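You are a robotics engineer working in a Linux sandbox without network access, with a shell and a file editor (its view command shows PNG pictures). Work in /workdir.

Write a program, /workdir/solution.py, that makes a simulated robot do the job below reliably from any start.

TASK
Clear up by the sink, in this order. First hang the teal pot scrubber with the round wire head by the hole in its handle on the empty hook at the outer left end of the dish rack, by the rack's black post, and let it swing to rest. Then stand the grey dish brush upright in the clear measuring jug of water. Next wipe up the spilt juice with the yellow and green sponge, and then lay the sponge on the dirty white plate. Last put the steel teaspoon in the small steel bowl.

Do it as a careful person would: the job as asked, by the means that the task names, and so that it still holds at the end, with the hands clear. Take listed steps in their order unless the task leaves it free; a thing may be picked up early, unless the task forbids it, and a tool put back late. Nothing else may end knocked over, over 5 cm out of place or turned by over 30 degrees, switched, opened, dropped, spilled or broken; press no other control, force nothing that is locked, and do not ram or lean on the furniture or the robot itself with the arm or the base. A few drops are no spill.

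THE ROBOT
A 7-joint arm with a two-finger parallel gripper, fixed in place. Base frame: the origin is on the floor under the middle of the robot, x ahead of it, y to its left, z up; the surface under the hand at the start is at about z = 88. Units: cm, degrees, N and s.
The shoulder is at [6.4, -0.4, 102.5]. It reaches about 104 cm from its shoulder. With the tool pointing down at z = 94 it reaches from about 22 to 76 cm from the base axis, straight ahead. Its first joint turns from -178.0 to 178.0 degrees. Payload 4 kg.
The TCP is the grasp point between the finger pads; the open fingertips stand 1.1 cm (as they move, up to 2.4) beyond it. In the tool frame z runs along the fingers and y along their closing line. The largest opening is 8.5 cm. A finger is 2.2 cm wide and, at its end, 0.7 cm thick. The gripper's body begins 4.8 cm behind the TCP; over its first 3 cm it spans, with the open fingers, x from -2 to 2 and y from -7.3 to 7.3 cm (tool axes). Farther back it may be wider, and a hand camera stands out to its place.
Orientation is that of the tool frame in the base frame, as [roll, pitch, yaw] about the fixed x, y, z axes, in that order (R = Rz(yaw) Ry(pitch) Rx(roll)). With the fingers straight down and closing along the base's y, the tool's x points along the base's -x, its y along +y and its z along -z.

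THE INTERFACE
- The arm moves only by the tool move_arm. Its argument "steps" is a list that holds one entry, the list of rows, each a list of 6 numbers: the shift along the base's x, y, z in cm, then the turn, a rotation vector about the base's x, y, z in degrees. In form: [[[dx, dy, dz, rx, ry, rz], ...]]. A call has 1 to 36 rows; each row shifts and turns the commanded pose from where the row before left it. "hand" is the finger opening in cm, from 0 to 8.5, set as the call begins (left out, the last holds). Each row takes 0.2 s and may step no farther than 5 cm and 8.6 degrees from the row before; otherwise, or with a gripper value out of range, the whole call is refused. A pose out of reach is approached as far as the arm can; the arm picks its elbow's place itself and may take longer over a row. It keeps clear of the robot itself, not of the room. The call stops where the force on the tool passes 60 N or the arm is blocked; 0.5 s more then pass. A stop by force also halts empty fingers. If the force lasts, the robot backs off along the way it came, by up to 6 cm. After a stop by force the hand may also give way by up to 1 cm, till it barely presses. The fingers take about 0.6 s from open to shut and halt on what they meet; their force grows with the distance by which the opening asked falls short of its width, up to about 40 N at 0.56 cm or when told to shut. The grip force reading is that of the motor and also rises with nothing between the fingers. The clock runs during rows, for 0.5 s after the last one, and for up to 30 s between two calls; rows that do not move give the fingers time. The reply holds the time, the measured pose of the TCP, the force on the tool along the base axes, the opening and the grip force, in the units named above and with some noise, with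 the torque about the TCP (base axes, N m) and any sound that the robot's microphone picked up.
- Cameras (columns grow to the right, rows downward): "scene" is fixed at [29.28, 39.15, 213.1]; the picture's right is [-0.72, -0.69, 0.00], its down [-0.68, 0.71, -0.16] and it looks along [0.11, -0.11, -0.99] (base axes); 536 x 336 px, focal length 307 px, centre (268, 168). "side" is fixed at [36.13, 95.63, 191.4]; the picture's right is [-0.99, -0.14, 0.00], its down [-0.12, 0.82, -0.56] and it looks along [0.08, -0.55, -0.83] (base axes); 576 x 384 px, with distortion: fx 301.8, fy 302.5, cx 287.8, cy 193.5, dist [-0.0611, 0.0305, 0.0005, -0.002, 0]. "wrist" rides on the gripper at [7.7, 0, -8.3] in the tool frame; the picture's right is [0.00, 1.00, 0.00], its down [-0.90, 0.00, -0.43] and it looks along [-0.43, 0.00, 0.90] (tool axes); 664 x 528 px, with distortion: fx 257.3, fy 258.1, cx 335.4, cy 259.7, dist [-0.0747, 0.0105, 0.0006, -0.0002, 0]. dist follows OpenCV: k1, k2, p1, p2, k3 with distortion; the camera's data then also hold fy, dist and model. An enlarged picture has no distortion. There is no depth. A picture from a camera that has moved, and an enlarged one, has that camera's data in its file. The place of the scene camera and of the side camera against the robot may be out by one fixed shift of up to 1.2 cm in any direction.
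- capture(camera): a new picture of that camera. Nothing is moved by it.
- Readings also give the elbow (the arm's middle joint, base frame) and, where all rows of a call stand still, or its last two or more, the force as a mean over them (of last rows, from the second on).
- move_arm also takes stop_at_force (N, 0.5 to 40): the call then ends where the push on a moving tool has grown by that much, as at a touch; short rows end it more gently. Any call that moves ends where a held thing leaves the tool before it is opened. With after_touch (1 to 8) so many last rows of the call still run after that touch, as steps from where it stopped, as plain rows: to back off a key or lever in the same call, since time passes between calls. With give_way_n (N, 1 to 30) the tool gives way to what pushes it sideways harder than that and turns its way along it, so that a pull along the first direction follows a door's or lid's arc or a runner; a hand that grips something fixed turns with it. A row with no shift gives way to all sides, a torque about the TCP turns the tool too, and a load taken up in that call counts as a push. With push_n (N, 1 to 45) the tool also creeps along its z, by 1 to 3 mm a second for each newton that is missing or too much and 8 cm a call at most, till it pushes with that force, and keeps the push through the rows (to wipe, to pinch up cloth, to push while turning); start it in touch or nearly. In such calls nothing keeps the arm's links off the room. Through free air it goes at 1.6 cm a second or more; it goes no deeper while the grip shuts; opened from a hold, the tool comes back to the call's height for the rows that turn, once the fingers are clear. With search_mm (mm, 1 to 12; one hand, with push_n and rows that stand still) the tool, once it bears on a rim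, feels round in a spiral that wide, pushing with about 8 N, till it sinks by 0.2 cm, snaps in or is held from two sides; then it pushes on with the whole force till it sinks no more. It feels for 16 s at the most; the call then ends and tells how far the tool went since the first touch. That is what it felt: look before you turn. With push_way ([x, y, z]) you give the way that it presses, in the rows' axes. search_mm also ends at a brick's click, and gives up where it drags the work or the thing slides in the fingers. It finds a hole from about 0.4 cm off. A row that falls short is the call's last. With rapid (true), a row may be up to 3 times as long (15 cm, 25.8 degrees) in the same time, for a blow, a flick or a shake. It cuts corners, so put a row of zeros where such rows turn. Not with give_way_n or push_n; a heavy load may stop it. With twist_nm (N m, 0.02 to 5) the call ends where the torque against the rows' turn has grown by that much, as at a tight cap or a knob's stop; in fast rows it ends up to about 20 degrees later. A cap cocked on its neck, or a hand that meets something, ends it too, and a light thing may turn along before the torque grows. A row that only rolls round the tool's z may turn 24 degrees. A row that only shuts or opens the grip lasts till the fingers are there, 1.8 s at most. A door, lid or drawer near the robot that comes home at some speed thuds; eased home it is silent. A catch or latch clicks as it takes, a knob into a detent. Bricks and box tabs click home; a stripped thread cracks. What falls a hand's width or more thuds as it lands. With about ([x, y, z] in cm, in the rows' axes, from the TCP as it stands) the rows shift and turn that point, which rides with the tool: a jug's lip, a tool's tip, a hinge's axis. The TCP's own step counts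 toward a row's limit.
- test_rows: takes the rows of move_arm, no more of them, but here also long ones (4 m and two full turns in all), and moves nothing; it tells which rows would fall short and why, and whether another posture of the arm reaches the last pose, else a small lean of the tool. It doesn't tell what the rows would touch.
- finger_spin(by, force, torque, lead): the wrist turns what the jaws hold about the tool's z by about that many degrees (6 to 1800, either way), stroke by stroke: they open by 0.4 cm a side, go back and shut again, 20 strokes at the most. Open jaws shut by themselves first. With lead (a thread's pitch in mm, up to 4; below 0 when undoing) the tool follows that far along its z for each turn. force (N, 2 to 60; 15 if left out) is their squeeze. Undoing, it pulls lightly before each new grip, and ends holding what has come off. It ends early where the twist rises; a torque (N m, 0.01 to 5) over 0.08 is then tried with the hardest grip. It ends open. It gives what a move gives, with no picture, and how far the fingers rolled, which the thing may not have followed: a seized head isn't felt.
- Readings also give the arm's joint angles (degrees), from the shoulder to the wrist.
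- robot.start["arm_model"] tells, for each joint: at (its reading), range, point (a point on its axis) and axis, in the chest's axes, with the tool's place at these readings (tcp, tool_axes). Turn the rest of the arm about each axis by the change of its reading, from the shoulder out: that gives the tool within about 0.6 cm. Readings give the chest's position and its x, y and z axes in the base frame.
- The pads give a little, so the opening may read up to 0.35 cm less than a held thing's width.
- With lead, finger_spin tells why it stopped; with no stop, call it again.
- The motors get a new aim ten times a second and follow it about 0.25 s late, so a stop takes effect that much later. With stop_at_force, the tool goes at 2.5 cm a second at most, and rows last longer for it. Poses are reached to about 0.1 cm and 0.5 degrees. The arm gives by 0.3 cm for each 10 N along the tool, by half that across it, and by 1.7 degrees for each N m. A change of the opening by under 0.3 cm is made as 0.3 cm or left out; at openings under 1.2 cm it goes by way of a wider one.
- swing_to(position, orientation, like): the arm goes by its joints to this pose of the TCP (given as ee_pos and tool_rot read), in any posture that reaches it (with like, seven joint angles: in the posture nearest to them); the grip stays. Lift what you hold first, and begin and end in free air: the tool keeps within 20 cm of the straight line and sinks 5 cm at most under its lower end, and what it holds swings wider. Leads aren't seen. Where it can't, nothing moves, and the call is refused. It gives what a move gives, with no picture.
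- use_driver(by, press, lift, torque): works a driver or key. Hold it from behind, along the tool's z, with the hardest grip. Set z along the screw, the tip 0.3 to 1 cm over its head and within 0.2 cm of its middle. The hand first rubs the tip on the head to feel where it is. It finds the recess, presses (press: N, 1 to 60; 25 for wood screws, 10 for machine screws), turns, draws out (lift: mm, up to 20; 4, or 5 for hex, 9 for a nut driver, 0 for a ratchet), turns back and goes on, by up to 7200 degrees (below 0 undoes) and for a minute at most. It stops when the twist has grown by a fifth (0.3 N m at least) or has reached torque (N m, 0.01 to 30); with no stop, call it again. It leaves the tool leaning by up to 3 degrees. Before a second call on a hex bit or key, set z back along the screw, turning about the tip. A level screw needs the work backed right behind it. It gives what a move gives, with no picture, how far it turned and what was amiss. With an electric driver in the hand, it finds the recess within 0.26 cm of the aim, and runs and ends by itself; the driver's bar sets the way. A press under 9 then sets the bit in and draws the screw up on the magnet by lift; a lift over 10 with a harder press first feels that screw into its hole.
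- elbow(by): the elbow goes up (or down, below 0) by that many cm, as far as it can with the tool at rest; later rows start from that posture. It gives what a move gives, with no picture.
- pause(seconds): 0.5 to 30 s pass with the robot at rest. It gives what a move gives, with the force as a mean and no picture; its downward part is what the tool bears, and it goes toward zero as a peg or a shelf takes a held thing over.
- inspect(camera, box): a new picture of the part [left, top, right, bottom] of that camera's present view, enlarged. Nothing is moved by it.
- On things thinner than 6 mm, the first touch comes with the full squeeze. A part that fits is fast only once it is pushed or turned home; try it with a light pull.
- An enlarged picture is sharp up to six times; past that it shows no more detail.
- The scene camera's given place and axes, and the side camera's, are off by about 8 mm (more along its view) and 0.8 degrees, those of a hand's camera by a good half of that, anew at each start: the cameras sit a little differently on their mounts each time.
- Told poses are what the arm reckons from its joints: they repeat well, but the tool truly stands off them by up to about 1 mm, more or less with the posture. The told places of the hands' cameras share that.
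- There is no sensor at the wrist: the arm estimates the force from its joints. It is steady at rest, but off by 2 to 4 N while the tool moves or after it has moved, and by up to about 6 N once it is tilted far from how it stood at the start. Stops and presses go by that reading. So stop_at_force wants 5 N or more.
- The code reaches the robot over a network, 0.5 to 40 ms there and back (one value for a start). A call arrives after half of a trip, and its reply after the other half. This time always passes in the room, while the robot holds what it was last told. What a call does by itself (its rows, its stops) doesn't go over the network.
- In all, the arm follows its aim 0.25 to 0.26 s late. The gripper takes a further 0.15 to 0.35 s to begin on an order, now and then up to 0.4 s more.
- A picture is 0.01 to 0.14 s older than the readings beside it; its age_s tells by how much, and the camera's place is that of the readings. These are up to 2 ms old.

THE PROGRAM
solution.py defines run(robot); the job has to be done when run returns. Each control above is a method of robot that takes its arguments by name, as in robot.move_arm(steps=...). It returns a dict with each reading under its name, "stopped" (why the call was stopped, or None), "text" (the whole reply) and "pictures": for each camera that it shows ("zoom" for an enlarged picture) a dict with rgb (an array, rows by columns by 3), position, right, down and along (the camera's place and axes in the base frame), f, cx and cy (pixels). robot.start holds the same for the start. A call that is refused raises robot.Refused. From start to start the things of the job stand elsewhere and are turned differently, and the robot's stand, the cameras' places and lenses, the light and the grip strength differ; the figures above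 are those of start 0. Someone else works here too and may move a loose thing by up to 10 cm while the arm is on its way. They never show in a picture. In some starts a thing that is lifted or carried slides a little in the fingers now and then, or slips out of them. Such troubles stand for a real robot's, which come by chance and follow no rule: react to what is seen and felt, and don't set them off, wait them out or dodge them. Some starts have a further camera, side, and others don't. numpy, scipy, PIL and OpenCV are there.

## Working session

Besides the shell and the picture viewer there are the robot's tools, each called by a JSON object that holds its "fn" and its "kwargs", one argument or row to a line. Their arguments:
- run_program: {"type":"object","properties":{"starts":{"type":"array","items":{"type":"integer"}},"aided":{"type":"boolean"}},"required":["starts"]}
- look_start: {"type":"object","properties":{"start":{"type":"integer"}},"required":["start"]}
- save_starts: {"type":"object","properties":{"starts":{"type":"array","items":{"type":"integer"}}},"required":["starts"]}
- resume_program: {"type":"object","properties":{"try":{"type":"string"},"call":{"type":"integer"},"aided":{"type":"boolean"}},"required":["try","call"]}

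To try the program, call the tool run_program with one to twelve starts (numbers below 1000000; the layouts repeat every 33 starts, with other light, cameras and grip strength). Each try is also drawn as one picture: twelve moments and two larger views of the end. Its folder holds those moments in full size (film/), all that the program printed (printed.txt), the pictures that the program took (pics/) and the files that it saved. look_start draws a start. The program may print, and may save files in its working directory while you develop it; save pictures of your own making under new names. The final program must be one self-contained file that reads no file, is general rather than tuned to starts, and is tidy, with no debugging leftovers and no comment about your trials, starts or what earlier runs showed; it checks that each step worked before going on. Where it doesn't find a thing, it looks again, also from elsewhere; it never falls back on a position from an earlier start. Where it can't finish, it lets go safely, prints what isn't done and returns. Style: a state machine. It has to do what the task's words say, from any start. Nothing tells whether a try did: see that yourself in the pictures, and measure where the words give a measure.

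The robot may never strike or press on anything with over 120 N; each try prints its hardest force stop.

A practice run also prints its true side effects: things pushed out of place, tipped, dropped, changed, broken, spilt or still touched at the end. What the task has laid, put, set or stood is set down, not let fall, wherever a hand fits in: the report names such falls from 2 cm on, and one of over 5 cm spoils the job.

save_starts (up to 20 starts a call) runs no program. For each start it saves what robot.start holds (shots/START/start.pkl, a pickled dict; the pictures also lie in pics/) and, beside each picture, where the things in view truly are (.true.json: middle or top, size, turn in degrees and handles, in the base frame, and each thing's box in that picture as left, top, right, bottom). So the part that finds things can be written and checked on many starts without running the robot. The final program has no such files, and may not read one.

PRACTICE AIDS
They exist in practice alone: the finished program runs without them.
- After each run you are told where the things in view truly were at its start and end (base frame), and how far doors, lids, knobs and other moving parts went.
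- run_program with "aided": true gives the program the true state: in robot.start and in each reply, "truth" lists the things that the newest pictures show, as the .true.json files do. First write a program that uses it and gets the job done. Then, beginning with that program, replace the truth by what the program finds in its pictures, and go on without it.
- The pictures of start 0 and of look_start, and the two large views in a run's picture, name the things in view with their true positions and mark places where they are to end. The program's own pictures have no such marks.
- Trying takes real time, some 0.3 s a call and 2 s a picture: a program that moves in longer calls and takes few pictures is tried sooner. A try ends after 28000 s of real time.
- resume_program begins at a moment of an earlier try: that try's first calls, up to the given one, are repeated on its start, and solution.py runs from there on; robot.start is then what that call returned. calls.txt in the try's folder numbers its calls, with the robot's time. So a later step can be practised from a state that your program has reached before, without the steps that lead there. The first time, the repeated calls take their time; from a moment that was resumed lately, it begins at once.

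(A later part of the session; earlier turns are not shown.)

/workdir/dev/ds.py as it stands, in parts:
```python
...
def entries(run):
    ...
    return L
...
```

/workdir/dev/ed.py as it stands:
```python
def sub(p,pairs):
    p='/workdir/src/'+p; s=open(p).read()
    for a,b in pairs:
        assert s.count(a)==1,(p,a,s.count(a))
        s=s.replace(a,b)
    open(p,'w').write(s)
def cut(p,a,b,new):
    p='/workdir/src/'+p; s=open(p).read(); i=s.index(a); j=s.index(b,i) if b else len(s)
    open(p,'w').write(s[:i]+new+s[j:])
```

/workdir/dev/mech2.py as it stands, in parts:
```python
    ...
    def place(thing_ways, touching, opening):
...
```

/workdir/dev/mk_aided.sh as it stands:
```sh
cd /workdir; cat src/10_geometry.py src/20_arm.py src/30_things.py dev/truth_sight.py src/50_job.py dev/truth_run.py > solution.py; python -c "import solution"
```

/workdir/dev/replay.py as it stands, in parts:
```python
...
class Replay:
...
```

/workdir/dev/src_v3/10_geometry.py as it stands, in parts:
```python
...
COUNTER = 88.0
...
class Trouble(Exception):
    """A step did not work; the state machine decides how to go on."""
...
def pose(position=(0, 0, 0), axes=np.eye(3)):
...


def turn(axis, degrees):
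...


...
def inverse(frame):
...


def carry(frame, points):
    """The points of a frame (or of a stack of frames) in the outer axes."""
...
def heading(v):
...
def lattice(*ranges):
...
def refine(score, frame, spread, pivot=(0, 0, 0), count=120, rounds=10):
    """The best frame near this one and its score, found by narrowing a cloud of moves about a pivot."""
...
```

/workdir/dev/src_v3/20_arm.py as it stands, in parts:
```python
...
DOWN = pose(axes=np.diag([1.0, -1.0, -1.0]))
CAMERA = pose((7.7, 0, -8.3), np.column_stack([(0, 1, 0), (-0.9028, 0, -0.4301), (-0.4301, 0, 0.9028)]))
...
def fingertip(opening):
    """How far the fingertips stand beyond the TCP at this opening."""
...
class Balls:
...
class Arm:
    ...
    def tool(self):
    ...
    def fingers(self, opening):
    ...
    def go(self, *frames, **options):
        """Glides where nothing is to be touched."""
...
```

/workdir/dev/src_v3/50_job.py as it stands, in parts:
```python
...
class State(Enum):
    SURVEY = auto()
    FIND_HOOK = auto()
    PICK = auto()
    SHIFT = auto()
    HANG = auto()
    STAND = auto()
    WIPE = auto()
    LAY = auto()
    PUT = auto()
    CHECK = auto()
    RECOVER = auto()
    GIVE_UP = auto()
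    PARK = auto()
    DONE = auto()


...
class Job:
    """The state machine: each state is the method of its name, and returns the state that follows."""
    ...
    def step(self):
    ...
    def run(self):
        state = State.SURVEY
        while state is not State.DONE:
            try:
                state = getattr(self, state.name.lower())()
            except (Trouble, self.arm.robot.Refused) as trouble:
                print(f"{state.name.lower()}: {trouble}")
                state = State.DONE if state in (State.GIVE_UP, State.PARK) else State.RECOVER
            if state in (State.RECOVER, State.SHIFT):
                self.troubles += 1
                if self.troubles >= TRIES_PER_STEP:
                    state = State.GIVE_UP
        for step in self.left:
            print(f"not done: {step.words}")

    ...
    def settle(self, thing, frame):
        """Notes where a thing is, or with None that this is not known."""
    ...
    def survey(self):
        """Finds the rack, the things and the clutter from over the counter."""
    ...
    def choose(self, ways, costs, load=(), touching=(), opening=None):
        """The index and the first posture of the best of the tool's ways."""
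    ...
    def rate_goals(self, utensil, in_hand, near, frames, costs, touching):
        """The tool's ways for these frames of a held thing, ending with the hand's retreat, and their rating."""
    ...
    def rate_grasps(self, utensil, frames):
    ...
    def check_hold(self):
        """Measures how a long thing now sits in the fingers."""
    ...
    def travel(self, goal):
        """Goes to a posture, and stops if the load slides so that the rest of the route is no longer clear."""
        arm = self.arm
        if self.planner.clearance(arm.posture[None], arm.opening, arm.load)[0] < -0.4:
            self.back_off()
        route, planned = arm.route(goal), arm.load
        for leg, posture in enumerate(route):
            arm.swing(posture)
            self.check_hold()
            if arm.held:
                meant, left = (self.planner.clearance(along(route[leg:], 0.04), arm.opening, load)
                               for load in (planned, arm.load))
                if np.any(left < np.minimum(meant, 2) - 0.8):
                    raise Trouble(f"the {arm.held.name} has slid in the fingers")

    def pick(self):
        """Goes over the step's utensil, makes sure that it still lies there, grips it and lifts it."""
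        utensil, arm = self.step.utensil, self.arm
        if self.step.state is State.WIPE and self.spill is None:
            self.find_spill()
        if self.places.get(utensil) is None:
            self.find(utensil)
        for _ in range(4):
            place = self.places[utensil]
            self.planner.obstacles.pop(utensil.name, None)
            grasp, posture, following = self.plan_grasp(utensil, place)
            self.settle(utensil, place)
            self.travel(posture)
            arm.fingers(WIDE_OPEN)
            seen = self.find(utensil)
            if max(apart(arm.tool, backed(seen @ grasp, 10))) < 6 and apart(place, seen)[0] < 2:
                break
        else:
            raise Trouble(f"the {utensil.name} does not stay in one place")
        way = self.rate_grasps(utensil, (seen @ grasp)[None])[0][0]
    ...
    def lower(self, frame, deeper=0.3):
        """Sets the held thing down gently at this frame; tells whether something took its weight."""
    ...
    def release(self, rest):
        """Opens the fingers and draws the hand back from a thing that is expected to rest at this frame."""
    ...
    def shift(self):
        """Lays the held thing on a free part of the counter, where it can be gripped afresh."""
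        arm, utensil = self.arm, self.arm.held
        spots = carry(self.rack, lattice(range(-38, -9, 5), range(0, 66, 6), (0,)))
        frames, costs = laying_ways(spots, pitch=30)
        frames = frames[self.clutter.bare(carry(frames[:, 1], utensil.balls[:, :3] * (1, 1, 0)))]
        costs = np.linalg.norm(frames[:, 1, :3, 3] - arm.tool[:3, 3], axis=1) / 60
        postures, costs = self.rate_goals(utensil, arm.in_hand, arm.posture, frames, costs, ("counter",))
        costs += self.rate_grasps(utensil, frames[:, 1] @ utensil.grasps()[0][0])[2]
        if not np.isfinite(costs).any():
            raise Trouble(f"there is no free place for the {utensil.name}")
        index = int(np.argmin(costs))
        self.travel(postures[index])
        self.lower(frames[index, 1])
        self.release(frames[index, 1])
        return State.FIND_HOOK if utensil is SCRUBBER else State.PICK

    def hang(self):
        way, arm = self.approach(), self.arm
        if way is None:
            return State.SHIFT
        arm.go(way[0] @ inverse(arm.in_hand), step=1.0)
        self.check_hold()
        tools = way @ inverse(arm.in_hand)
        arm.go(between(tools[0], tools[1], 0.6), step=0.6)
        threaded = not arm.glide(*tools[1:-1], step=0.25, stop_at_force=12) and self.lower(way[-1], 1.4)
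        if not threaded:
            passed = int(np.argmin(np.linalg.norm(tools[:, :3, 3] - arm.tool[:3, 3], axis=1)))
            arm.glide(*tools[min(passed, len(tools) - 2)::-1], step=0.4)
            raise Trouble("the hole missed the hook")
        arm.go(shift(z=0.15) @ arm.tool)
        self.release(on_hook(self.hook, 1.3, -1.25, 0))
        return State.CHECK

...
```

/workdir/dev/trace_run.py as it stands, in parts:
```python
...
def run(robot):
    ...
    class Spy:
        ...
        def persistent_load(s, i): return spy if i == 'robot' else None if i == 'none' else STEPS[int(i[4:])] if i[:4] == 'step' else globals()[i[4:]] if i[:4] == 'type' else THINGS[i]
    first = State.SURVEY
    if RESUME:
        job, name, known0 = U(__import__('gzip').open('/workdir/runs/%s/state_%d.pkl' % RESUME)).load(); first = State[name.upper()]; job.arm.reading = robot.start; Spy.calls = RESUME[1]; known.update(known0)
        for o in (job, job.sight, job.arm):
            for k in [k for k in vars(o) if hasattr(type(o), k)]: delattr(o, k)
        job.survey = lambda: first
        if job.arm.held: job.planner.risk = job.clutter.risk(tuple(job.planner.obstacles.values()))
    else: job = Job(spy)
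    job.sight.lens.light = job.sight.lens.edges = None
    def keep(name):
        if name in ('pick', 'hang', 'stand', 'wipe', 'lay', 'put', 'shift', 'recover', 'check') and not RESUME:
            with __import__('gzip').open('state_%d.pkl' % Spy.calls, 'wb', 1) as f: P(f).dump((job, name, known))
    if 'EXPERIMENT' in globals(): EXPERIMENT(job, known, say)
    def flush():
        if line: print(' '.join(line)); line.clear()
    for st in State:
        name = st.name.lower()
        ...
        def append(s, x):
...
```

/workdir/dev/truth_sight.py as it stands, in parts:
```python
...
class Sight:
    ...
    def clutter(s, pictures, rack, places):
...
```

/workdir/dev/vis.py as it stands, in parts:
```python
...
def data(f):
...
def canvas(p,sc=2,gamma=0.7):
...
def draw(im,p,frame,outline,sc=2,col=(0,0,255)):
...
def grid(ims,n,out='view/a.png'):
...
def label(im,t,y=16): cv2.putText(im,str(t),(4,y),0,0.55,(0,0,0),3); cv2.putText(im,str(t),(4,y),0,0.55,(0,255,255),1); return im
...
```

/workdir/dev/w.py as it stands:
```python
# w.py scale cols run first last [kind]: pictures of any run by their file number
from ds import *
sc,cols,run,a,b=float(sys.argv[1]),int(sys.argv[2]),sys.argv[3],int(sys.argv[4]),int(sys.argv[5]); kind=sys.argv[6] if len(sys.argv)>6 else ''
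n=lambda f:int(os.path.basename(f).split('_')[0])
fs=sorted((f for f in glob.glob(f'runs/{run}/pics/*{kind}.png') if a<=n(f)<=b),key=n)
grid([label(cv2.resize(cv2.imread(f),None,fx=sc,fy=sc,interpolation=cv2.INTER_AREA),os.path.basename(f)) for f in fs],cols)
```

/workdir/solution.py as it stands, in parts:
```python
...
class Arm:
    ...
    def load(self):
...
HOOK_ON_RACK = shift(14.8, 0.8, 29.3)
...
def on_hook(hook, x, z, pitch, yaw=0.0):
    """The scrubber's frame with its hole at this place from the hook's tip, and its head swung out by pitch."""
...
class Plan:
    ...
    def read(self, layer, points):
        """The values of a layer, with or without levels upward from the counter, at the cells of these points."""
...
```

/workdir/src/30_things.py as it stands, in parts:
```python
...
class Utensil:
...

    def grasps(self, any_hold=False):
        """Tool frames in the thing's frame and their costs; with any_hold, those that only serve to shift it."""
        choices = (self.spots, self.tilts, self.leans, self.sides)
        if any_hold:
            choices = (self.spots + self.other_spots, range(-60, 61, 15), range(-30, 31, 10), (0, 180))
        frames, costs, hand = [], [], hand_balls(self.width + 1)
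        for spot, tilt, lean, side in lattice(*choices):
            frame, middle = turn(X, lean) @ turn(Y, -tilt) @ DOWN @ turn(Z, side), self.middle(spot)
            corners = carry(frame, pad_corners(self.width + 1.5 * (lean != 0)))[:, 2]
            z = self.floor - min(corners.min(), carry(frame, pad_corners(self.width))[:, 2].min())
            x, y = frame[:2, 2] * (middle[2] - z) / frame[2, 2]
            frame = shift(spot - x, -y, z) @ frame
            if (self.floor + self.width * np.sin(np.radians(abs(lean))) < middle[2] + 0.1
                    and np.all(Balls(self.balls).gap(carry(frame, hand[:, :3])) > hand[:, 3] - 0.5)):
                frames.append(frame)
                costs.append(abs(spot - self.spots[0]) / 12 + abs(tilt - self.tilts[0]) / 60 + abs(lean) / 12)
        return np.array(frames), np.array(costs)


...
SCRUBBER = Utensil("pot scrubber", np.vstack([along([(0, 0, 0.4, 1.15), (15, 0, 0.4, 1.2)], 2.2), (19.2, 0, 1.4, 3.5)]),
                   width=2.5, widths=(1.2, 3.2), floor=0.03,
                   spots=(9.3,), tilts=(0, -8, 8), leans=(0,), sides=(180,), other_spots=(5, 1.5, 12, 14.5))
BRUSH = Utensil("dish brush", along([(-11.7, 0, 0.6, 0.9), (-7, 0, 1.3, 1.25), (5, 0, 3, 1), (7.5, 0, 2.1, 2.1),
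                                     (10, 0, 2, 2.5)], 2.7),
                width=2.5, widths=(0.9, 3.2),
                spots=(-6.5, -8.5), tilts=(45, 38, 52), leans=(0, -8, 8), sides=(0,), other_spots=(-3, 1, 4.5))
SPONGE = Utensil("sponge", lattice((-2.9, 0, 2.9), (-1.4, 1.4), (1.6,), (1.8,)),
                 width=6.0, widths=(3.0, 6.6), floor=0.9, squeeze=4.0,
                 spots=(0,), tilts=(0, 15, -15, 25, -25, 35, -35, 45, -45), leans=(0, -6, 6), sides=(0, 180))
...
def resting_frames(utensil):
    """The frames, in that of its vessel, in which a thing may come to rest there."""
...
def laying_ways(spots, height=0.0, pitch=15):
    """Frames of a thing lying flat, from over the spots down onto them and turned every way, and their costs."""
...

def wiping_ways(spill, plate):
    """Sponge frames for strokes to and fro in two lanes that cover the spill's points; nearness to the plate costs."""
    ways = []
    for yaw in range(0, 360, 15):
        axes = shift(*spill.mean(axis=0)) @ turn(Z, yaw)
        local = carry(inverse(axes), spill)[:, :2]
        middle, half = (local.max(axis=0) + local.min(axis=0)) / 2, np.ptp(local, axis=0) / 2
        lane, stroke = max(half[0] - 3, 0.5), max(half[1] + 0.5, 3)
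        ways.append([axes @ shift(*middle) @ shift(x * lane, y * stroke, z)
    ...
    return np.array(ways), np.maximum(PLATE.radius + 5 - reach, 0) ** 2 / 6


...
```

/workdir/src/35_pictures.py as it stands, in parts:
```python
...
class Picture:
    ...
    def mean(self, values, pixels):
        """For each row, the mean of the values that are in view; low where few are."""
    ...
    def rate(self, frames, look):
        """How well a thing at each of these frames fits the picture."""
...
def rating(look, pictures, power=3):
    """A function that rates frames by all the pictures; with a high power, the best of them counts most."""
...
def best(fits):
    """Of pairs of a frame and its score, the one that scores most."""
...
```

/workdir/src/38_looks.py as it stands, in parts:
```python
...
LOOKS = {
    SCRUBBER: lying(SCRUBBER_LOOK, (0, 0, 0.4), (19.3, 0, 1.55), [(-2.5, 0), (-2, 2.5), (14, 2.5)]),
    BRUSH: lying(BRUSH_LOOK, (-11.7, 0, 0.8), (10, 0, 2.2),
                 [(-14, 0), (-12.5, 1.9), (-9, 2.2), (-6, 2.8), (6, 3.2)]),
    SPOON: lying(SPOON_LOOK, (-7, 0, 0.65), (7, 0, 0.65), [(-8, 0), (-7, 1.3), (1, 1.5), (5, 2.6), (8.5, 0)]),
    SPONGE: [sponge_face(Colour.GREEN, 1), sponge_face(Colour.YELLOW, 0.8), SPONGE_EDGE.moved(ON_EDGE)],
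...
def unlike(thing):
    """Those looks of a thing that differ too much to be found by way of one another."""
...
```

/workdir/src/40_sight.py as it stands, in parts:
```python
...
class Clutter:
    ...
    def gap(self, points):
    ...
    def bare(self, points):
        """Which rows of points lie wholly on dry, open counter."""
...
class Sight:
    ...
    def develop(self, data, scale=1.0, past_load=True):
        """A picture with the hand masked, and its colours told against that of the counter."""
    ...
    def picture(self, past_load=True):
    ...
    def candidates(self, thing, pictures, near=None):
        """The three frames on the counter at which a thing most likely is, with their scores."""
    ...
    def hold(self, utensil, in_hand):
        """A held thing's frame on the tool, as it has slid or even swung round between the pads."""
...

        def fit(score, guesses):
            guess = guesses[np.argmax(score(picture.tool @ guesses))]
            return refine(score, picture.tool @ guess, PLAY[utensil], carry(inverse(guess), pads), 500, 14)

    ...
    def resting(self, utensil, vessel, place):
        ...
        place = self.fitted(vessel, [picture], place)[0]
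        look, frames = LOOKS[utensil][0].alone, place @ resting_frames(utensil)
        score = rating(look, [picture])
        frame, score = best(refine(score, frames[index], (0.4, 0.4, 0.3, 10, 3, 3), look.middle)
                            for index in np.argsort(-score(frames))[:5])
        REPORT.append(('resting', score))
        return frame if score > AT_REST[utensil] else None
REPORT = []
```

View /workdir/view/a.png

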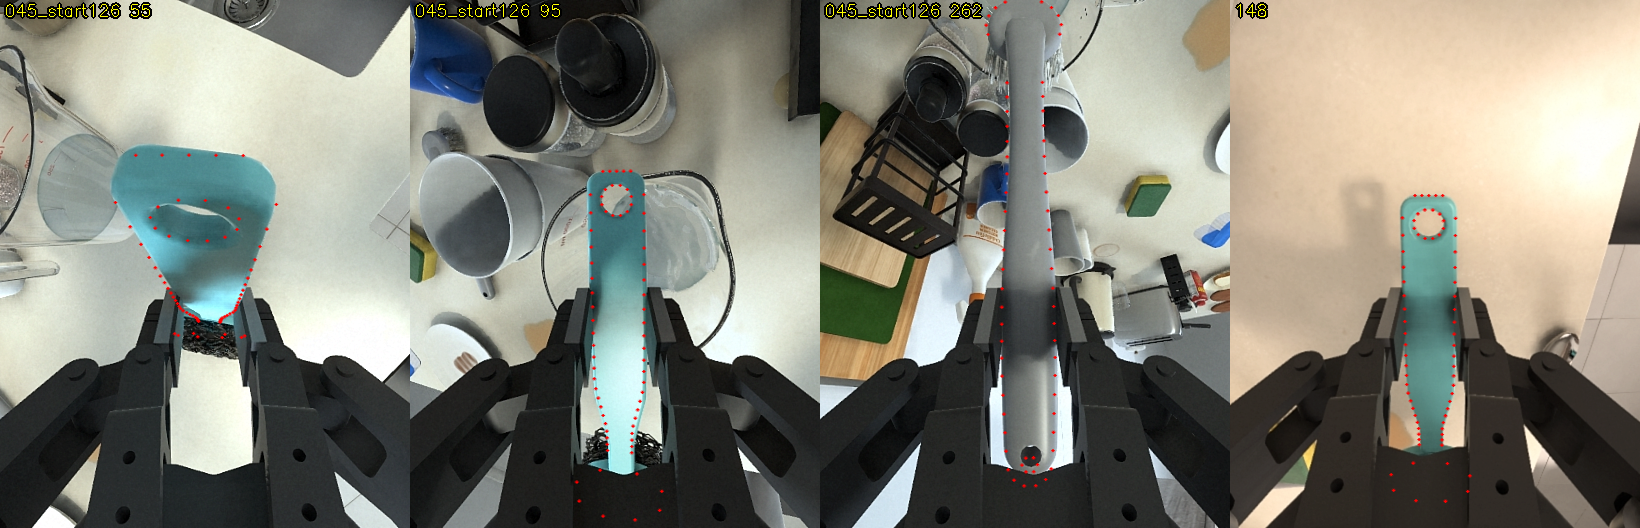

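```bash
cd /workdir/dev; python - <<'EOF'
from ed import sub,cut
sub('40_sight.py',[('''        look, frames = LOOKS[utensil][0].alone, place @ resting_frames(utensil)
        score = rating(look, [picture])
        frame, score = best(refine(score, frames[index], (0.4, 0.4, 0.3, 10, 3, 3), look.middle)
                            for index in np.argsort(-score(frames))[:5])
''','''        looks, frames = [look.alone for look in unlike(utensil) if not look.tipped], place @ resting_frames(utensil)
        frame, score = best(refine(rating(look, [picture]), frames[index], (0.4, 0.4, 0.3, 10, 3, 3), look.middle)
                            for look in looks for index in np.argsort(-picture.rate(frames, look))[:5])
''')])
sub('30_things.py',[('''    def grasps(self, any_hold=False):''','''    def propped(self, slope):
        """The thing's frame, in that in which it lies flat, when it slopes down to its working end by so much."""
        end = self.balls[-1, 0] + self.balls[-1, 3] if slope > 0 else self.balls[0, 0] - self.balls[0, 3]
        return shift(end) @ turn(Y, slope) @ shift(-end)

    def grasps(self, any_hold=False):'''),
('''def wiping_ways(''','''def toppling_ways(sponge):
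    """Tool frames that tip a sponge off its edge with shut fingers, their costs and the frames it will lie in."""
    choices = lattice((0, 180), (0, -25, 25), (0, -25, 25), range(0, 360, 90))
    middle = shift(*carry(sponge, SPONGE.middle(0))[:2], COUNTER) @ turn(Z, heading(sponge[:3, 2]))
    ways = [[middle @ turn(Z, side) @ shift(x, 0, z) @ turn(X, lean) @ turn(Y, tilt) @ DOWN @ turn(Z, yaw)
             @ shift(z=-fingertip(0)) for x, z in ((4.5, 14), (4.5, 4.8), (-1.5, 4.8), (-1.5, 14))]
            for side, lean, tilt, yaw in choices]
    rests = [middle @ turn(Z, side) @ shift(-4.8) @ turn(Z, 90) for side in choices[:, 0]]
    return np.array(ways), choices[:, 0] / 360 + np.abs(choices[:, 1:3]).sum(axis=1) / 60, np.array(rests)


def wiping_ways(''')])
sub('50_job.py',[("    SHIFT = auto()\n","    SHIFT = auto()\n    TOPPLE = auto()\n"),
("if state in (State.RECOVER, State.SHIFT):","if state in (State.RECOVER, State.SHIFT, State.TOPPLE):"),
('''            place = self.places[utensil]
            self.planner.obstacles.pop''','''            place = self.places[utensil]
            if place[2, 2] < 0.5:
                return State.TOPPLE
            self.planner.obstacles.pop'''),
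('''        if arm.held:
            if self.step.vessel:''','''        if arm.held:
            self.check_hold()
            if self.step.vessel:'''),
])
cut('50_job.py','        frames, costs = laying_ways(spots, pitch=30)','    def hang(self)','''        flat = laying_ways(spots, pitch=30)[0]
        flat = flat[self.clutter.bare(carry(flat[:, 1], utensil.balls[:, :3] * (1, 1, 0)))]
        costs = (np.linalg.norm(flat[:, 1, :3, 3] - arm.tool[:3, 3], axis=1) / 60
                 + np.minimum(self.rate_grasps(utensil, flat[:, 1] @ utensil.grasps()[0][0])[2], 20))
        for slope in (0, 25, -25, 50, -50):
            frames = flat @ utensil.propped(slope)
            postures, totals = self.rate_goals(utensil, arm.in_hand, arm.posture, frames, costs, ("counter",))
            if np.isfinite(totals).any():
                index = int(np.argmin(totals))
                self.travel(postures[index])
                self.lower(frames[index, 1], 0.3 + abs(slope) / 25)
                self.release(flat[index, 1])
                return State.FIND_HOOK if utensil is SCRUBBER else State.PICK
        raise Trouble(f"there is no free place for the {utensil.name}")

    def topple(self):
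        """Tips the sponge, which stands on its edge, over to a side where there is room for it."""
        ways, costs, rests = toppling_ways(self.places[SPONGE])
        self.planner.obstacles.pop(SPONGE.name, None)
        risk = self.clutter.risk(tuple(self.planner.obstacles.values()))
        self.settle(SPONGE, self.places[SPONGE])
        self.arm.fingers(0)
        index, posture = self.choose(ways, costs + 3 * risk(carry(rests, SPONGE.balls[:, :3])).mean(axis=1),
                                     touching=(SPONGE.name,))
        self.travel(posture)
        self.arm.go(*ways[index], step=0.5, stop_at_force=10)
        self.settle(SPONGE, rests[index])
        return State.PICK

''')
EOF
sed -i "s/if name in ('pick', 'hang',/if name in ('topple', 'pick', 'hang',/" trace_run.py; grep -n "check: \|pick" ../runs/048_start158/printed.txt | head -3; awk '$2>560 && $2<700' ../runs/048_start158/calls.txt | tr '\n' ';'; python w.py 0.4 6 048_start158 640 712 wrist
```

```text
2:check: still to do: stand the dish brush in the jug
4:pick: the dish brush does not stay in one place
5:pick: the sponge is nowhere to be seen
412 562.1 s swing_to;413 562.1 s capture;414 562.5 s inspect;415 562.5 s inspect;416 562.6 s inspect;417 564.9 s swing_to;418 567.5 s swing_to;419 569.5 s swing_to;420 571.9 s swing_to;421 573.6 s swing_to;422 573.6 s capture;423 576.6 s swing_to;424 578.8 s swing_to;425 581.1 s swing_to;426 583.9 s swing_to;427 585.5 s swing_to;428 585.5 s capture;429 585.9 s inspect;430 588.2 s swing_to;431 588.2 s capture;432 588.6 s inspect;433 588.7 s inspect;434 590.4 s swing_to;435 591.9 s swing_to;436 591.9 s capture;437 594.9 s swing_to;438 594.9 s capture;439 597.3 s swing_to;440 599.1 s swing_to;441 600.5 s swing_to;442 600.5 s capture;443 600.9 s inspect;444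 602.8 s swing_to;445 604.5 s swing_to;446 604.5 s capture;447 604.8 s inspect;448 607.1 s swing_to;449 607.1 s capture;450 609.0 s pause;451 611.8 s swing_to;452 613.2 s swing_to;453 614.6 s swing_to;454 614.6 s capture;455 614.9 s inspect;456 617.0 s swing_to;457 617.0 s capture;458 617.2 s inspect;459 619.0 s swing_to;460 620.8 s swing_to;461 620.8 s capture;462 621.2 s inspect;463 623.8 s swing_to;464 625.5 s swing_to;465 625.5 s capture;466 629.0 s swing_to;467 631.0 s swing_to;468 631.0 s capture;469 631.4 s inspect;470 631.5 s inspect;471 631.5 s inspect;472 633.8 s swing_to;473 636.0 s swing_to;474 638.4 s swing_to;475 641.5 s swing_to;476 641.5 s capture;477 644.3 s swing_to;478 646.5 s swing_to;479 648.1 s swing_to;480 649.8 s swing_to;481 652.0 s swing_to;482 652.0 s capture;483 652.4 s inspect;484 654.7 s swing_to;485 654.7 s capture;486 655.1 s inspect;487 655.2 s inspect;488 657.0 s swing_to;489 658.5 s swing_to;490 658.5 s capture;491 661.5 s swing_to;492 661.5 s capture;493 664.0 s swing_to;494 665.5 s swing_to;495 667.0 s swing_to;496 667.0 s capture;497 667.4 s inspect;498 669.3 s swing_to;499 671.7 s swing_to;500 671.7 s capture;501 672.1 s inspect;502 674.5 s swing_to;503 674.5 s capture;504 677.3 s swing_to;505 679.9 s swing_to;506 681.2 s swing_to;507 681.9 s move_arm;508 681.9 s capture;509 685.1 s swing_to;510 688.2 s swing_to;511 688.2 s capture;512 690.5 s swing_to;513 690.5 s capture;514 690.7 s inspect;515 693.3 s swing_to;516 695.0 s swing_to;517 695.0 s capture;518 695.4 s inspect;519 697.1 s swing_to;520 699.2 s swing_to;521 699.2 s capture;
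```

View /workdir/view/a.png

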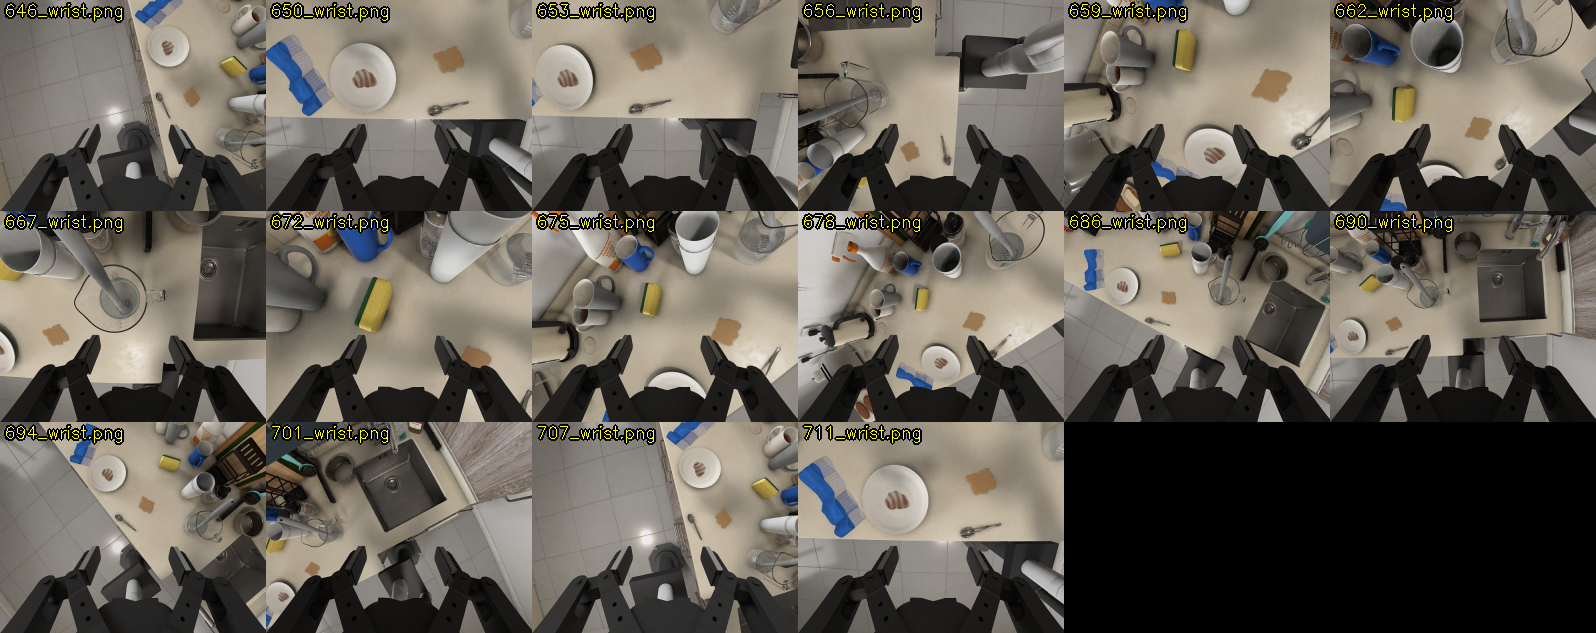

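```bash
cd /workdir/dev; python w.py 0.3 8 048_start158 300 560 wrist; awk '$1>225 && $1<412 && $4!="inspect"' ../runs/048_start158/calls.txt | awk '{printf "%s%s ", substr($4,1,1), ($4=="pause"?"@"$1:"")}'
```

```text
s c s s c s s c s s s c s s m c s s s c s s m c s c s s m c m m m c m p@279 m c s c s c s c s c s c s c s c s c c s c s c s c s c m m m m m s s s s s s s s m c s s s s s s s s m c s s s s s s m c s m c m p@344 s c s m c m m m c m p@355 m c s c s c m c s c s c s c s c s c m c m m c m m m m m m s s c s s m c s s s c s c s s c s s c s s 
```

View /workdir/view/a.png

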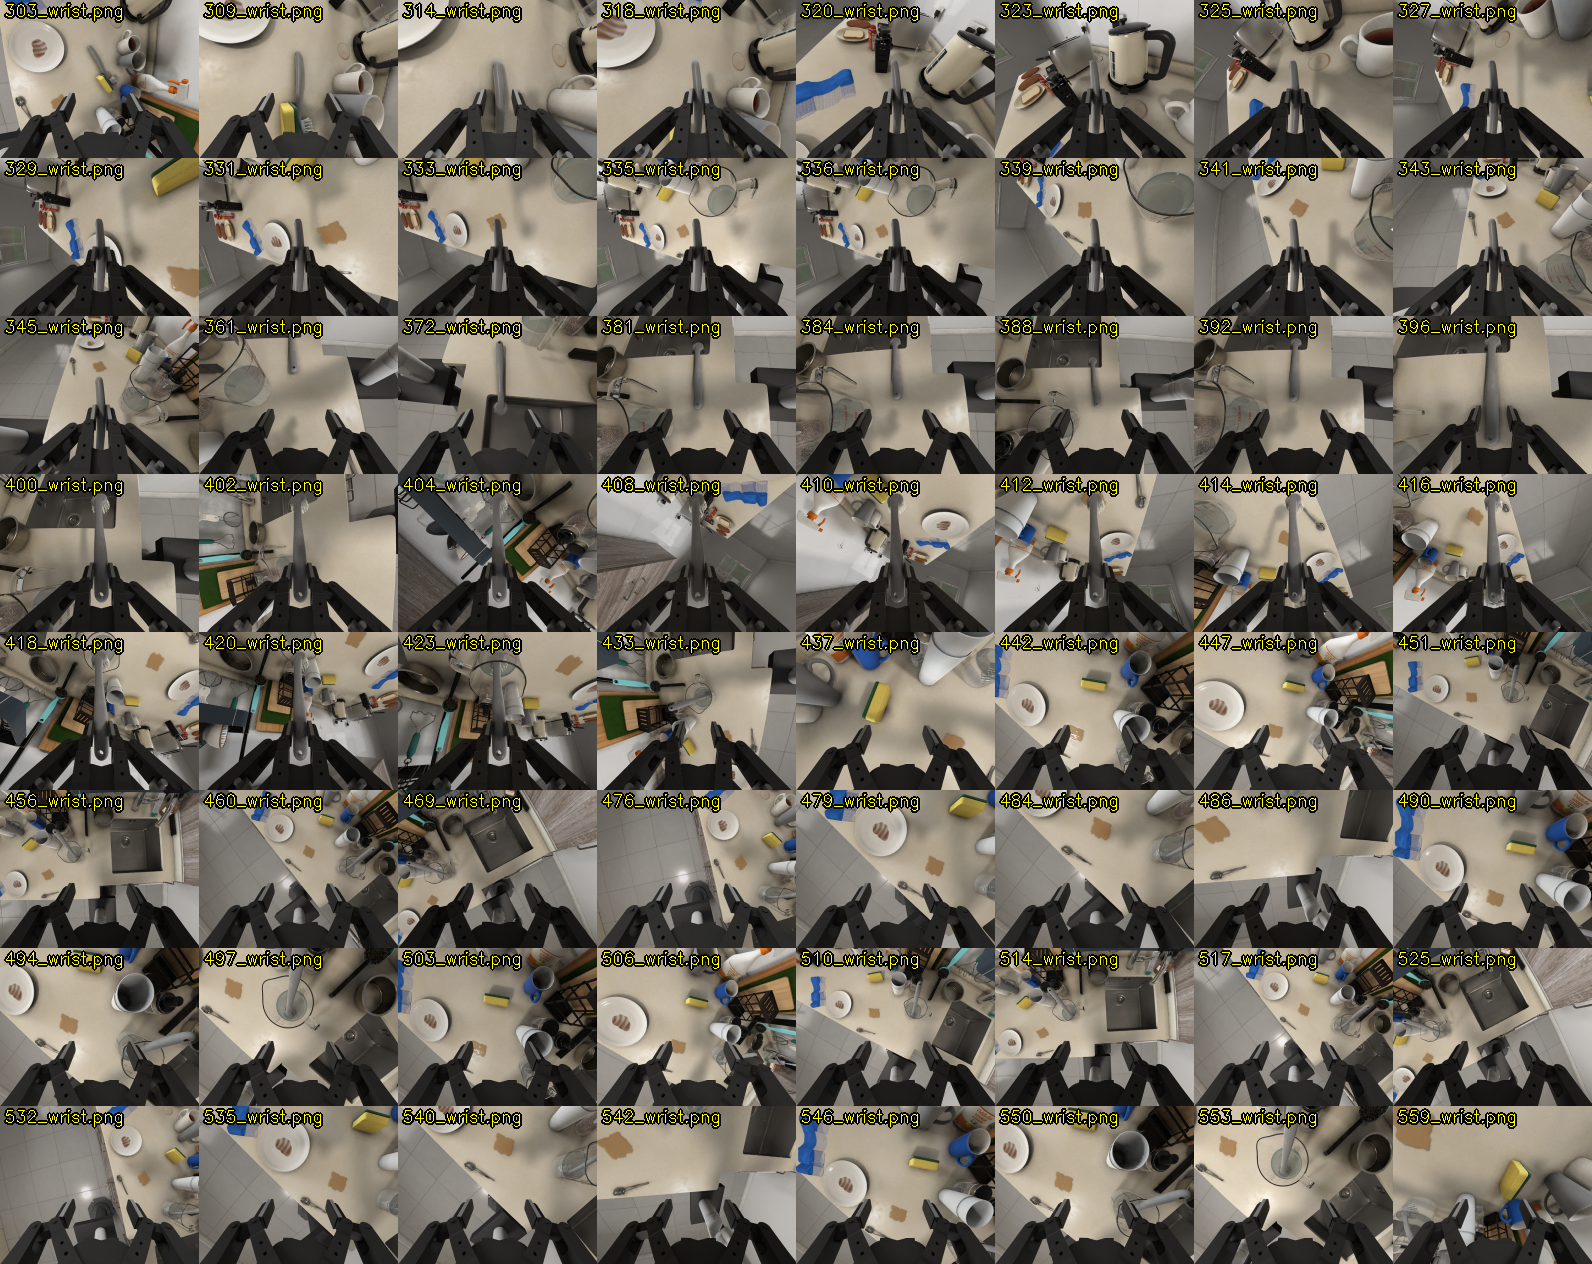

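```bash
cd /workdir/dev; cat > t81.py <<'EOF'
from replay import *
run='048_start158'
R=Replay(run); R.job=job=Job(R); S=job.sight; job.survey()
def P(n,w,past=False):
    d=data(f'runs/{run}/pics/{n:03d}_wrist'); T=pose(d['position'],np.column_stack([d['right'],d['down'],d['along']]))@inverse(CAMERA)
    job.arm.reading=dict(job.arm.reading,grip_width=w); return S.develop(d,past_load=past)
p=P(309,8.5); F,sc=S.candidates(BRUSH,[p],shift(60,-62,88))[0]; print(sc,F[:3,3],heading(F[:3,0]))
h=inverse(P(314,4.5).tool)@F; print(carry(inverse(h),Z*1.4),h[:3,0]); ims=[]
for n in (318,320,323,325,327,329,331,333,335,339,341,343,345):
    p=P(n,2.2); S.picture=lambda **k:p; REPORT.clear(); h=S.hold(BRUSH,h); G=inverse(job.rack)@p.tool@h
    print(n,carry(inverse(h),Z*1.4),h[:3,0],[(a,round(b,2)) for a,b in REPORT],'rack frame',G[:3,3],round(heading(G[:3,0])))
    im=canvas(p,1,1); [draw(im,p,p.tool@h,o,1,(0,0,255)) for o in LOOKS[BRUSH][0].outlines]; ims.append(label(im[100:480,230:440].copy(),n))
for n in (361,372,381,392):
    p=P(n,8.5); F,sc=S.candidates(BRUSH,[p],p.tool@shift(z=10))[0]; G=inverse(job.rack)@F; print(n,sc,G[:3,3],heading(G[:3,0]))
grid(ims,7)
EOF
export OMP_NUM_THREADS=1 OPENBLAS_NUM_THREADS=1; python t81.py | grep -v png
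```

```text
0.23623381555080414 [ 60.67 -59.46  88.  ] -148.64723854630157
[-6.18 -0.65  2.43] [-0.87  0.01 -0.5 ]
318 [-6.56 -0.82  2.35] [-1.    0.02  0.09] [('dish brush', 0.29)] rack frame [-6.59 51.16  4.49] -44
320 [-7.23 -0.85  3.64] [-1.   -0.    0.06] [('dish brush', 0.3)] rack frame [-9.99 72.09  5.86] -69
323 [-6.56 -1.04  3.92] [-1.   -0.02  0.06] [('dish brush', 0.32)] rack frame [-9.43 79.72  9.91] 179
325 [-7.36 -1.22  3.91] [-1.   -0.03  0.03] [('dish brush', 0.36)] rack frame [-14.75  69.63   3.69] -175
327 [-7.18 -1.32  3.69] [-1.   -0.05 -0.04] [('dish brush', 0.37)] rack frame [-20.4   59.83   8.13] -176
329 [-7.29 -1.27  3.83] [-1.   -0.04  0.  ] [('dish brush', 0.42)] rack frame [-29.72  50.24  12.  ] 180
331 [-7.2  -1.43  3.84] [-1.   -0.05 -0.04] [('dish brush', 0.42)] rack frame [-34.51  37.06  13.4 ] 171
333 [-7.32 -1.57  4.01] [-1.   -0.04 -0.02] [('dish brush', 0.43)] rack frame [-36.32  23.27  15.39] 176
335 [-7.19 -1.64  3.98] [-1.   -0.05 -0.06] [('dish brush', 0.42)] rack frame [-33.12   9.66  19.6 ] 171
339 [-7.99 -1.7   5.31] [-0.99 -0.06  0.1 ] [('dish brush', 0.39)] rack frame [-36.84  11.95   9.38] -165
341 [-7.65 -3.31  5.71] [-0.99 -0.09 -0.06] [('dish brush', 0.43)] rack frame [-37.35  10.91   5.71] -135
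343 [-6.21 -3.12  6.82] [-0.96 -0.04 -0.28] [('dish brush', 0.4)] rack frame [-34.58  10.51   4.85] -97
345 [-5.69 -3.14  6.16] [-0.93 -0.04 -0.35] [('dish brush', 0.4)] rack frame [-29.19  -2.49   7.54] -90
361 0.3286982774734497 [-25.4   -9.03   0.  ] 95.01016837643552
372 0.4511165916919708 [-25.13 -10.72   0.  ] -84.41923057342159
381 0.33299168944358826 [-25.55  -8.08   0.  ] -86.14121713311346
392 0.34174343943595886 [-25.64  -7.59   0.  ] -86.57192642291311
```

View /workdir/view/a.png

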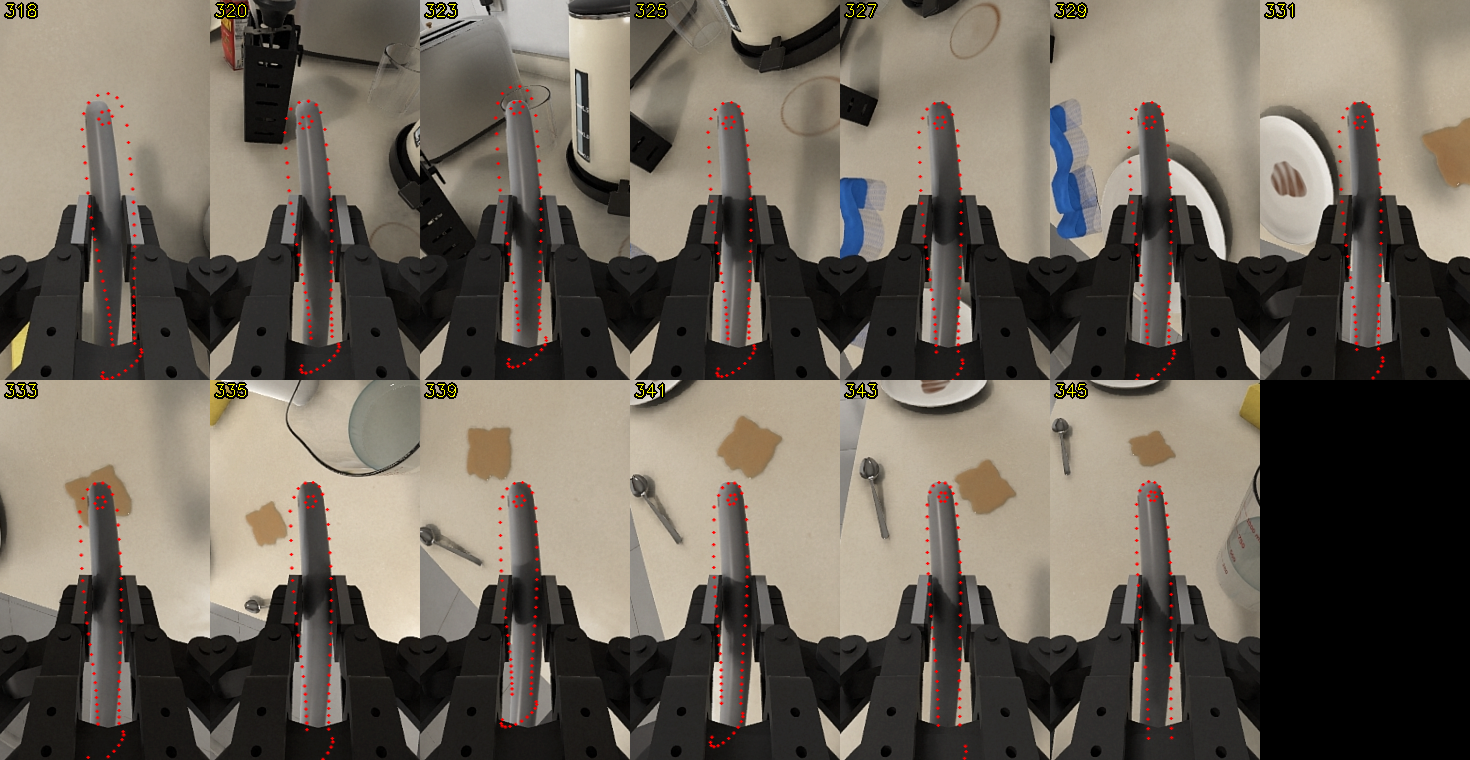

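```bash
cd /workdir/dev; python - <<'EOF'
from ed import sub,cut
sub('40_sight.py',[('''        def fit(score, guesses):
            guess = guesses[np.argmax(score(picture.tool @ guesses))]
''','''        def fit(rate, guesses):
            def score(frames):
                off_the_pads = Balls(utensil.balls).gap(carry(inverse(frames) @ picture.tool, pads))
                return rate(frames) / (1 + 2 * np.maximum(off_the_pads - 0.1, 0) ** 2)

            guess = guesses[np.argmax(score(picture.tool @ guesses))]
''')])
EOF
export OMP_NUM_THREADS=1 OPENBLAS_NUM_THREADS=1; python t81.py | grep -v png; cat > t82.py <<'EOF'
# brush states on the counter after slips in dev runs
from ds import *
for f in sorted(glob.glob('runs/*/log2.json')):
    run=f.split('/')[1]; L=entries(run); last=None
    for l in L:
        t=l['truth'].get('dish brush')
        if t and not l['held'] and l['step'][:4]=='stan' and t['centre'][2]<93 and 'search' in l['stack']:
            k=(round(t['centre'][2],1),t.get('tilt'))
            if k!=last and k!=(90.0,None) and k!=(90.0,0): print(run,l['call'],k,t.get('size'))
            last=k
EOF
python t82.py
```

```text
0.23623381555080414 [ 60.67 -59.46  88.  ] -148.64723854630157
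[-6.18 -0.65  2.43] [-0.87  0.01 -0.5 ]
318 [-6.81 -0.61  1.81] [-0.99 -0.03  0.13] [('dish brush', 0.26)] rack frame [-6.13 51.04  4.8 ] -46
320 [-5.07 -0.35  2.36] [-0.98 -0.03  0.18] [('dish brush', 0.26)] rack frame [-8.95 72.24  8.66] -63
323 [-5.38 -0.26  2.23] [-0.99 -0.03  0.11] [('dish brush', 0.28)] rack frame [-8.7  77.7  11.02] 170
325 [-5.58 -0.31  2.5 ] [-0.98 -0.03  0.18] [('dish brush', 0.27)] rack frame [-12.57  68.24   4.78] 175
327 [-5.13 -0.35  2.74] [-0.98 -0.03  0.21] [('dish brush', 0.23)] rack frame [-17.08  58.87   8.07] 171
329 [-6.74 -0.04  2.05] [-1.    0.02  0.08] [('dish brush', 0.28)] rack frame [-29.08  48.44  12.39] 179
331 [-6.99  0.11  2.71] [-0.99  0.01  0.14] [('dish brush', 0.35)] rack frame [-33.82  35.75  12.87] 169
333 [-6.37  0.07  2.52] [-0.99  0.01  0.15] [('dish brush', 0.38)] rack frame [-34.94  21.88  15.6 ] 174
335 [-6.03  0.08  2.3 ] [-0.99  0.01  0.15] [('dish brush', 0.36)] rack frame [-31.57   8.08  19.77] 167
339 [-6.25  0.16  2.42] [-0.99  0.02  0.14] [('dish brush', 0.31)] rack frame [-34.87   9.44  11.26] -163
341 [-6.97  0.21  2.61] [-0.99  0.02  0.1 ] [('dish brush', 0.27)] rack frame [-34.85   8.76   7.58] -133
343 [-7.18  0.22  2.64] [-0.99  0.02  0.11] [('dish brush', 0.27)] rack frame [-33.     9.47   6.91] -94
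345 [-6.98  0.21  2.63] [-0.99  0.02  0.1 ] [('dish brush', 0.26)] rack frame [-27.69  -2.89   9.12] -79
361 0.3286982774734497 [-25.4   -9.03   0.  ] 95.01016837643552
372 0.4511165916919708 [-25.13 -10.72   0.  ] -84.41923057342159
381 0.33299168944358826 [-25.55  -8.08   0.  ] -86.14121713311346
392 0.34174343943595886 [-25.64  -7.59   0.  ] -86.57192642291311
027_start13 132 (90.0, 4) [25.0, 5.0, 3.9]
027_start13 269 (90.0, 4) [25.0, 5.0, 3.9]
027_start13 355 (90.0, 4) [25.0, 5.0, 3.9]
027_start13 372 (90.0, 3) [25.0, 5.0, 3.9]
027_start13 439 (90.0, 3) [25.0, 5.0, 3.9]
027_start13 556 (90.0, 4) [25.0, 5.0, 3.9]
027_start13 622 (90.0, 4) [25.0, 5.0, 3.9]
027_start13 672 (90.0, 4) [25.0, 5.0, 3.9]
027_start13 768 (90.0, 3) [25.0, 5.0, 3.9]
027_start13 801 (90.0, 4) [25.0, 5.0, 3.9]
027_start13 834 (90.0, 4) [25.0, 5.0, 3.9]
027_start13 850 (90.0, 3) [25.0, 5.0, 3.9]
027_start13 867 (90.0, 4) [25.0, 5.0, 3.9]
027_start13 899 (90.0, 4) [25.0, 5.0, 3.9]
027_start13 997 (90.0, 4) [25.0, 5.0, 3.9]
027_start13 1030 (90.0, 4) [25.0, 5.0, 3.9]
027_start13 1063 (90.0, 4) [25.0, 5.0, 3.9]
027_start13 1105 (90.0, 4) [25.0, 5.0, 3.9]
027_start13 1125 (90.0, 3) [25.0, 5.0, 3.9]
027_start13 1188 (90.0, 4) [25.0, 5.0, 3.9]
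027_start13 1220 (90.0, 4) [25.0, 5.0, 3.9]
027_start13 1253 (90.0, 3) [25.0, 5.0, 3.9]
027_start13 1269 (90.0, 4) [25.0, 5.0, 3.9]
027_start13 1318 (90.0, 4) [25.0, 5.0, 3.9]
027_start13 1365 (90.0, 3) [25.0, 5.0, 3.9]
027_start13 1476 (90.0, 4) [25.0, 5.0, 3.9]
027_start13 1509 (90.0, 4) [25.0, 5.0, 3.9]
027_start5 86 (90.0, 3) [25.0, 5.0, 3.9]
030_start29 74 (90.0, 3) [25.0, 5.0, 3.9]
032_start34 138 (91.3, 9) [25.0, 5.0, 3.9]
034_start105 136 (90.0, 4) [25.0, 5.0, 3.9]
045_start126 285 (90.0, 3) [25.0, 5.0, 3.9]
047_start142 105 (89.3, 138) [25.0, 5.0, 3.9]
```

```bash
cd /workdir/dev; python - <<'EOF'
from ed import sub,cut
sub('50_job.py',[('''        costs = (np.linalg.norm(flat[:, 1, :3, 3] - arm.tool[:3, 3], axis=1) / 60
''','''        costs = (np.linalg.norm(flat[:, 1, :3, 3] - arm.tool[:3, 3], axis=1) / 60
                 + 3 * self.planner.risk(carry(flat[:, 1], utensil.balls[:, :3])).max(axis=1)
''')])
s=open('trace_run.py').read()
s=s.replace("    else: job = Job(spy)\n","    else:\n        if 'START' in globals(): Spy.start = pickle.load(open(START, 'rb'))\n        job = Job(spy); job.arm.reading = robot.start\n")
open('trace_run.py','w').write(s)
EOF
cat > exp_topple.py <<'EOF'
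START = '/workdir/shots/158/start.pkl'
def EXPERIMENT(job, known, say):
    job.left.pop(0)
    def find_hook():
        job.hook = job.rack @ HOOK_ON_RACK; job.settle(SCRUBBER, on_hook(job.hook, 1.3, -1.25, 0))
        return State.CHECK
    job.find_hook = find_hook
EOF
sed -n 380,400p ../runs/048_start158/calls.txt | tr '\n' ';'; cd /workdir; (cat src/*.py dev/exp_topple.py dev/trace_run.py) > solution.py; python -c "import solution"
```

```text
380 520.8 s move_arm;381 523.1 s move_arm;382 524.2 s move_arm;383 525.3 s move_arm;384 527.0 s move_arm;385 528.9 s swing_to;386 530.7 s swing_to;387 530.7 s capture;388 533.8 s swing_to;389 535.3 s swing_to;390 536.6 s move_arm;391 536.6 s capture;392 536.8 s inspect;393 538.6 s swing_to;394 541.5 s swing_to;395 544.4 s swing_to;396 544.4 s capture;397 544.6 s inspect;398 544.7 s inspect;399 544.7 s inspect;400 546.8 s swing_to;
```

{"fn": "resume_program", "kwargs": {
  "try": "048_start158",
  "call": 408,
  "aided": true
}}

```text
start 158: the program ran to its end; ended at 723 s after 86 calls; force stops 0; side effects: none; picture: runs/051_start158/film.png
truly, at the start (base frame, cm): pot scrubber middle [22.9, -31.5, 89.4], turned -90.0 degrees; can opener hook top [13.0, -81.0, 116.7], turned 180.0 degrees; dish brush middle [68.7, -61.5, 90.0], turned -177.0 degrees; sponge middle [48.9, -57.3, 89.6]; lunch plate middle [69.1, -31.8, 89.0], turned 147.0 degrees; teaspoon middle [42.1, -23.1, 88.7], turned 15.0 degrees; steel bowl middle [0.0, -76.6, 90.7], turned -180.0 degrees; measuring jug middle [17.9, -50.8, 95.2], turned -174.0 degrees; plastic beaker middle [34.6, -59.5, 97.7], turned 180.0 degrees; plastic beaker middle [34.6, -59.5, 94.3], turned 180.0 degrees
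truly, at the end (base frame, cm): pot scrubber middle [13.0, -80.8, 105.3], turned -4.0 degrees; can opener hook top [13.0, -81.0, 116.7], turned 180.0 degrees; dish brush middle [20.6, -52.9, 99.7], turned 117.0 degrees; sponge middle [69.2, -31.9, 90.2]; lunch plate middle [69.1, -31.8, 89.0], turned 147.0 degrees; teaspoon middle [-2.9, -75.2, 91.9], turned 3.0 degrees; steel bowl middle [-0.2, -75.1, 90.7], turned 177.0 degrees; patterned bowl middle [-0.9, -74.6, 127.3], turned 4.0 degrees; rice bowl middle [3.2, -74.6, 128.1], turned -156.0 degrees; marbled dish middle [-6.8, -75.3, 128.6], turned 6.0 degrees; ribbed glass middle [-15.0, -79.4, 130.3], turned -180.0 degrees; measuring jug middle [17.9, -50.7, 95.2], turned -174.0 degrees
truly, parts that move: tap spout turns from 0 (shut) to 35 (open) degrees: 0 at the start, 0 to 0 on the way, 0 at the end; cutlery drawer slides from 0 (shut) to 420 (open) mm: 0 at the start, 0 to 0 on the way, 0 at the end; utensil drawer slides from 0 (shut) to 420 (open) mm: 0 at the start, 0 to 0 on the way, 0 at the end; spray bottle trigger turns from 0 (shut) to 20 (open) degrees: -0 at the start, -0 to -0 on the way, -0 at the end; kettle switch turns from 0 (shut) to 14 (open) degrees: 0 at the start, 0 to 0 on the way, 0 at the end; tea drawer slides from 0 (shut) to 420 (open) mm: 0 at the start, 0 to 0 on the way, 0 at the end; kettle lid turns from 0 (shut) to 82 (open) degrees: -0 at the start, -0 to -0 on the way, -0 at the end; tap lever turns from 0 (shut) to 48 (open) degrees: 0 at the start, 0 to 0 on the way, 0 at the end
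SURVEY@0 scrubber? brush? sponge!1.3,0 FIND_HOOK@11 CHECK@11 rest0.52 PICK@13 TOPPLE@13 PICK@18 WIPE@31 CHECK@41 LAY@45 CHECK@54 rest0.84 PICK@57 PUT@69 g(0.0 0.00 11.1) CHECK@80 rest0.39 PARK@82 tilt 58 clock 723 cpu 20
```

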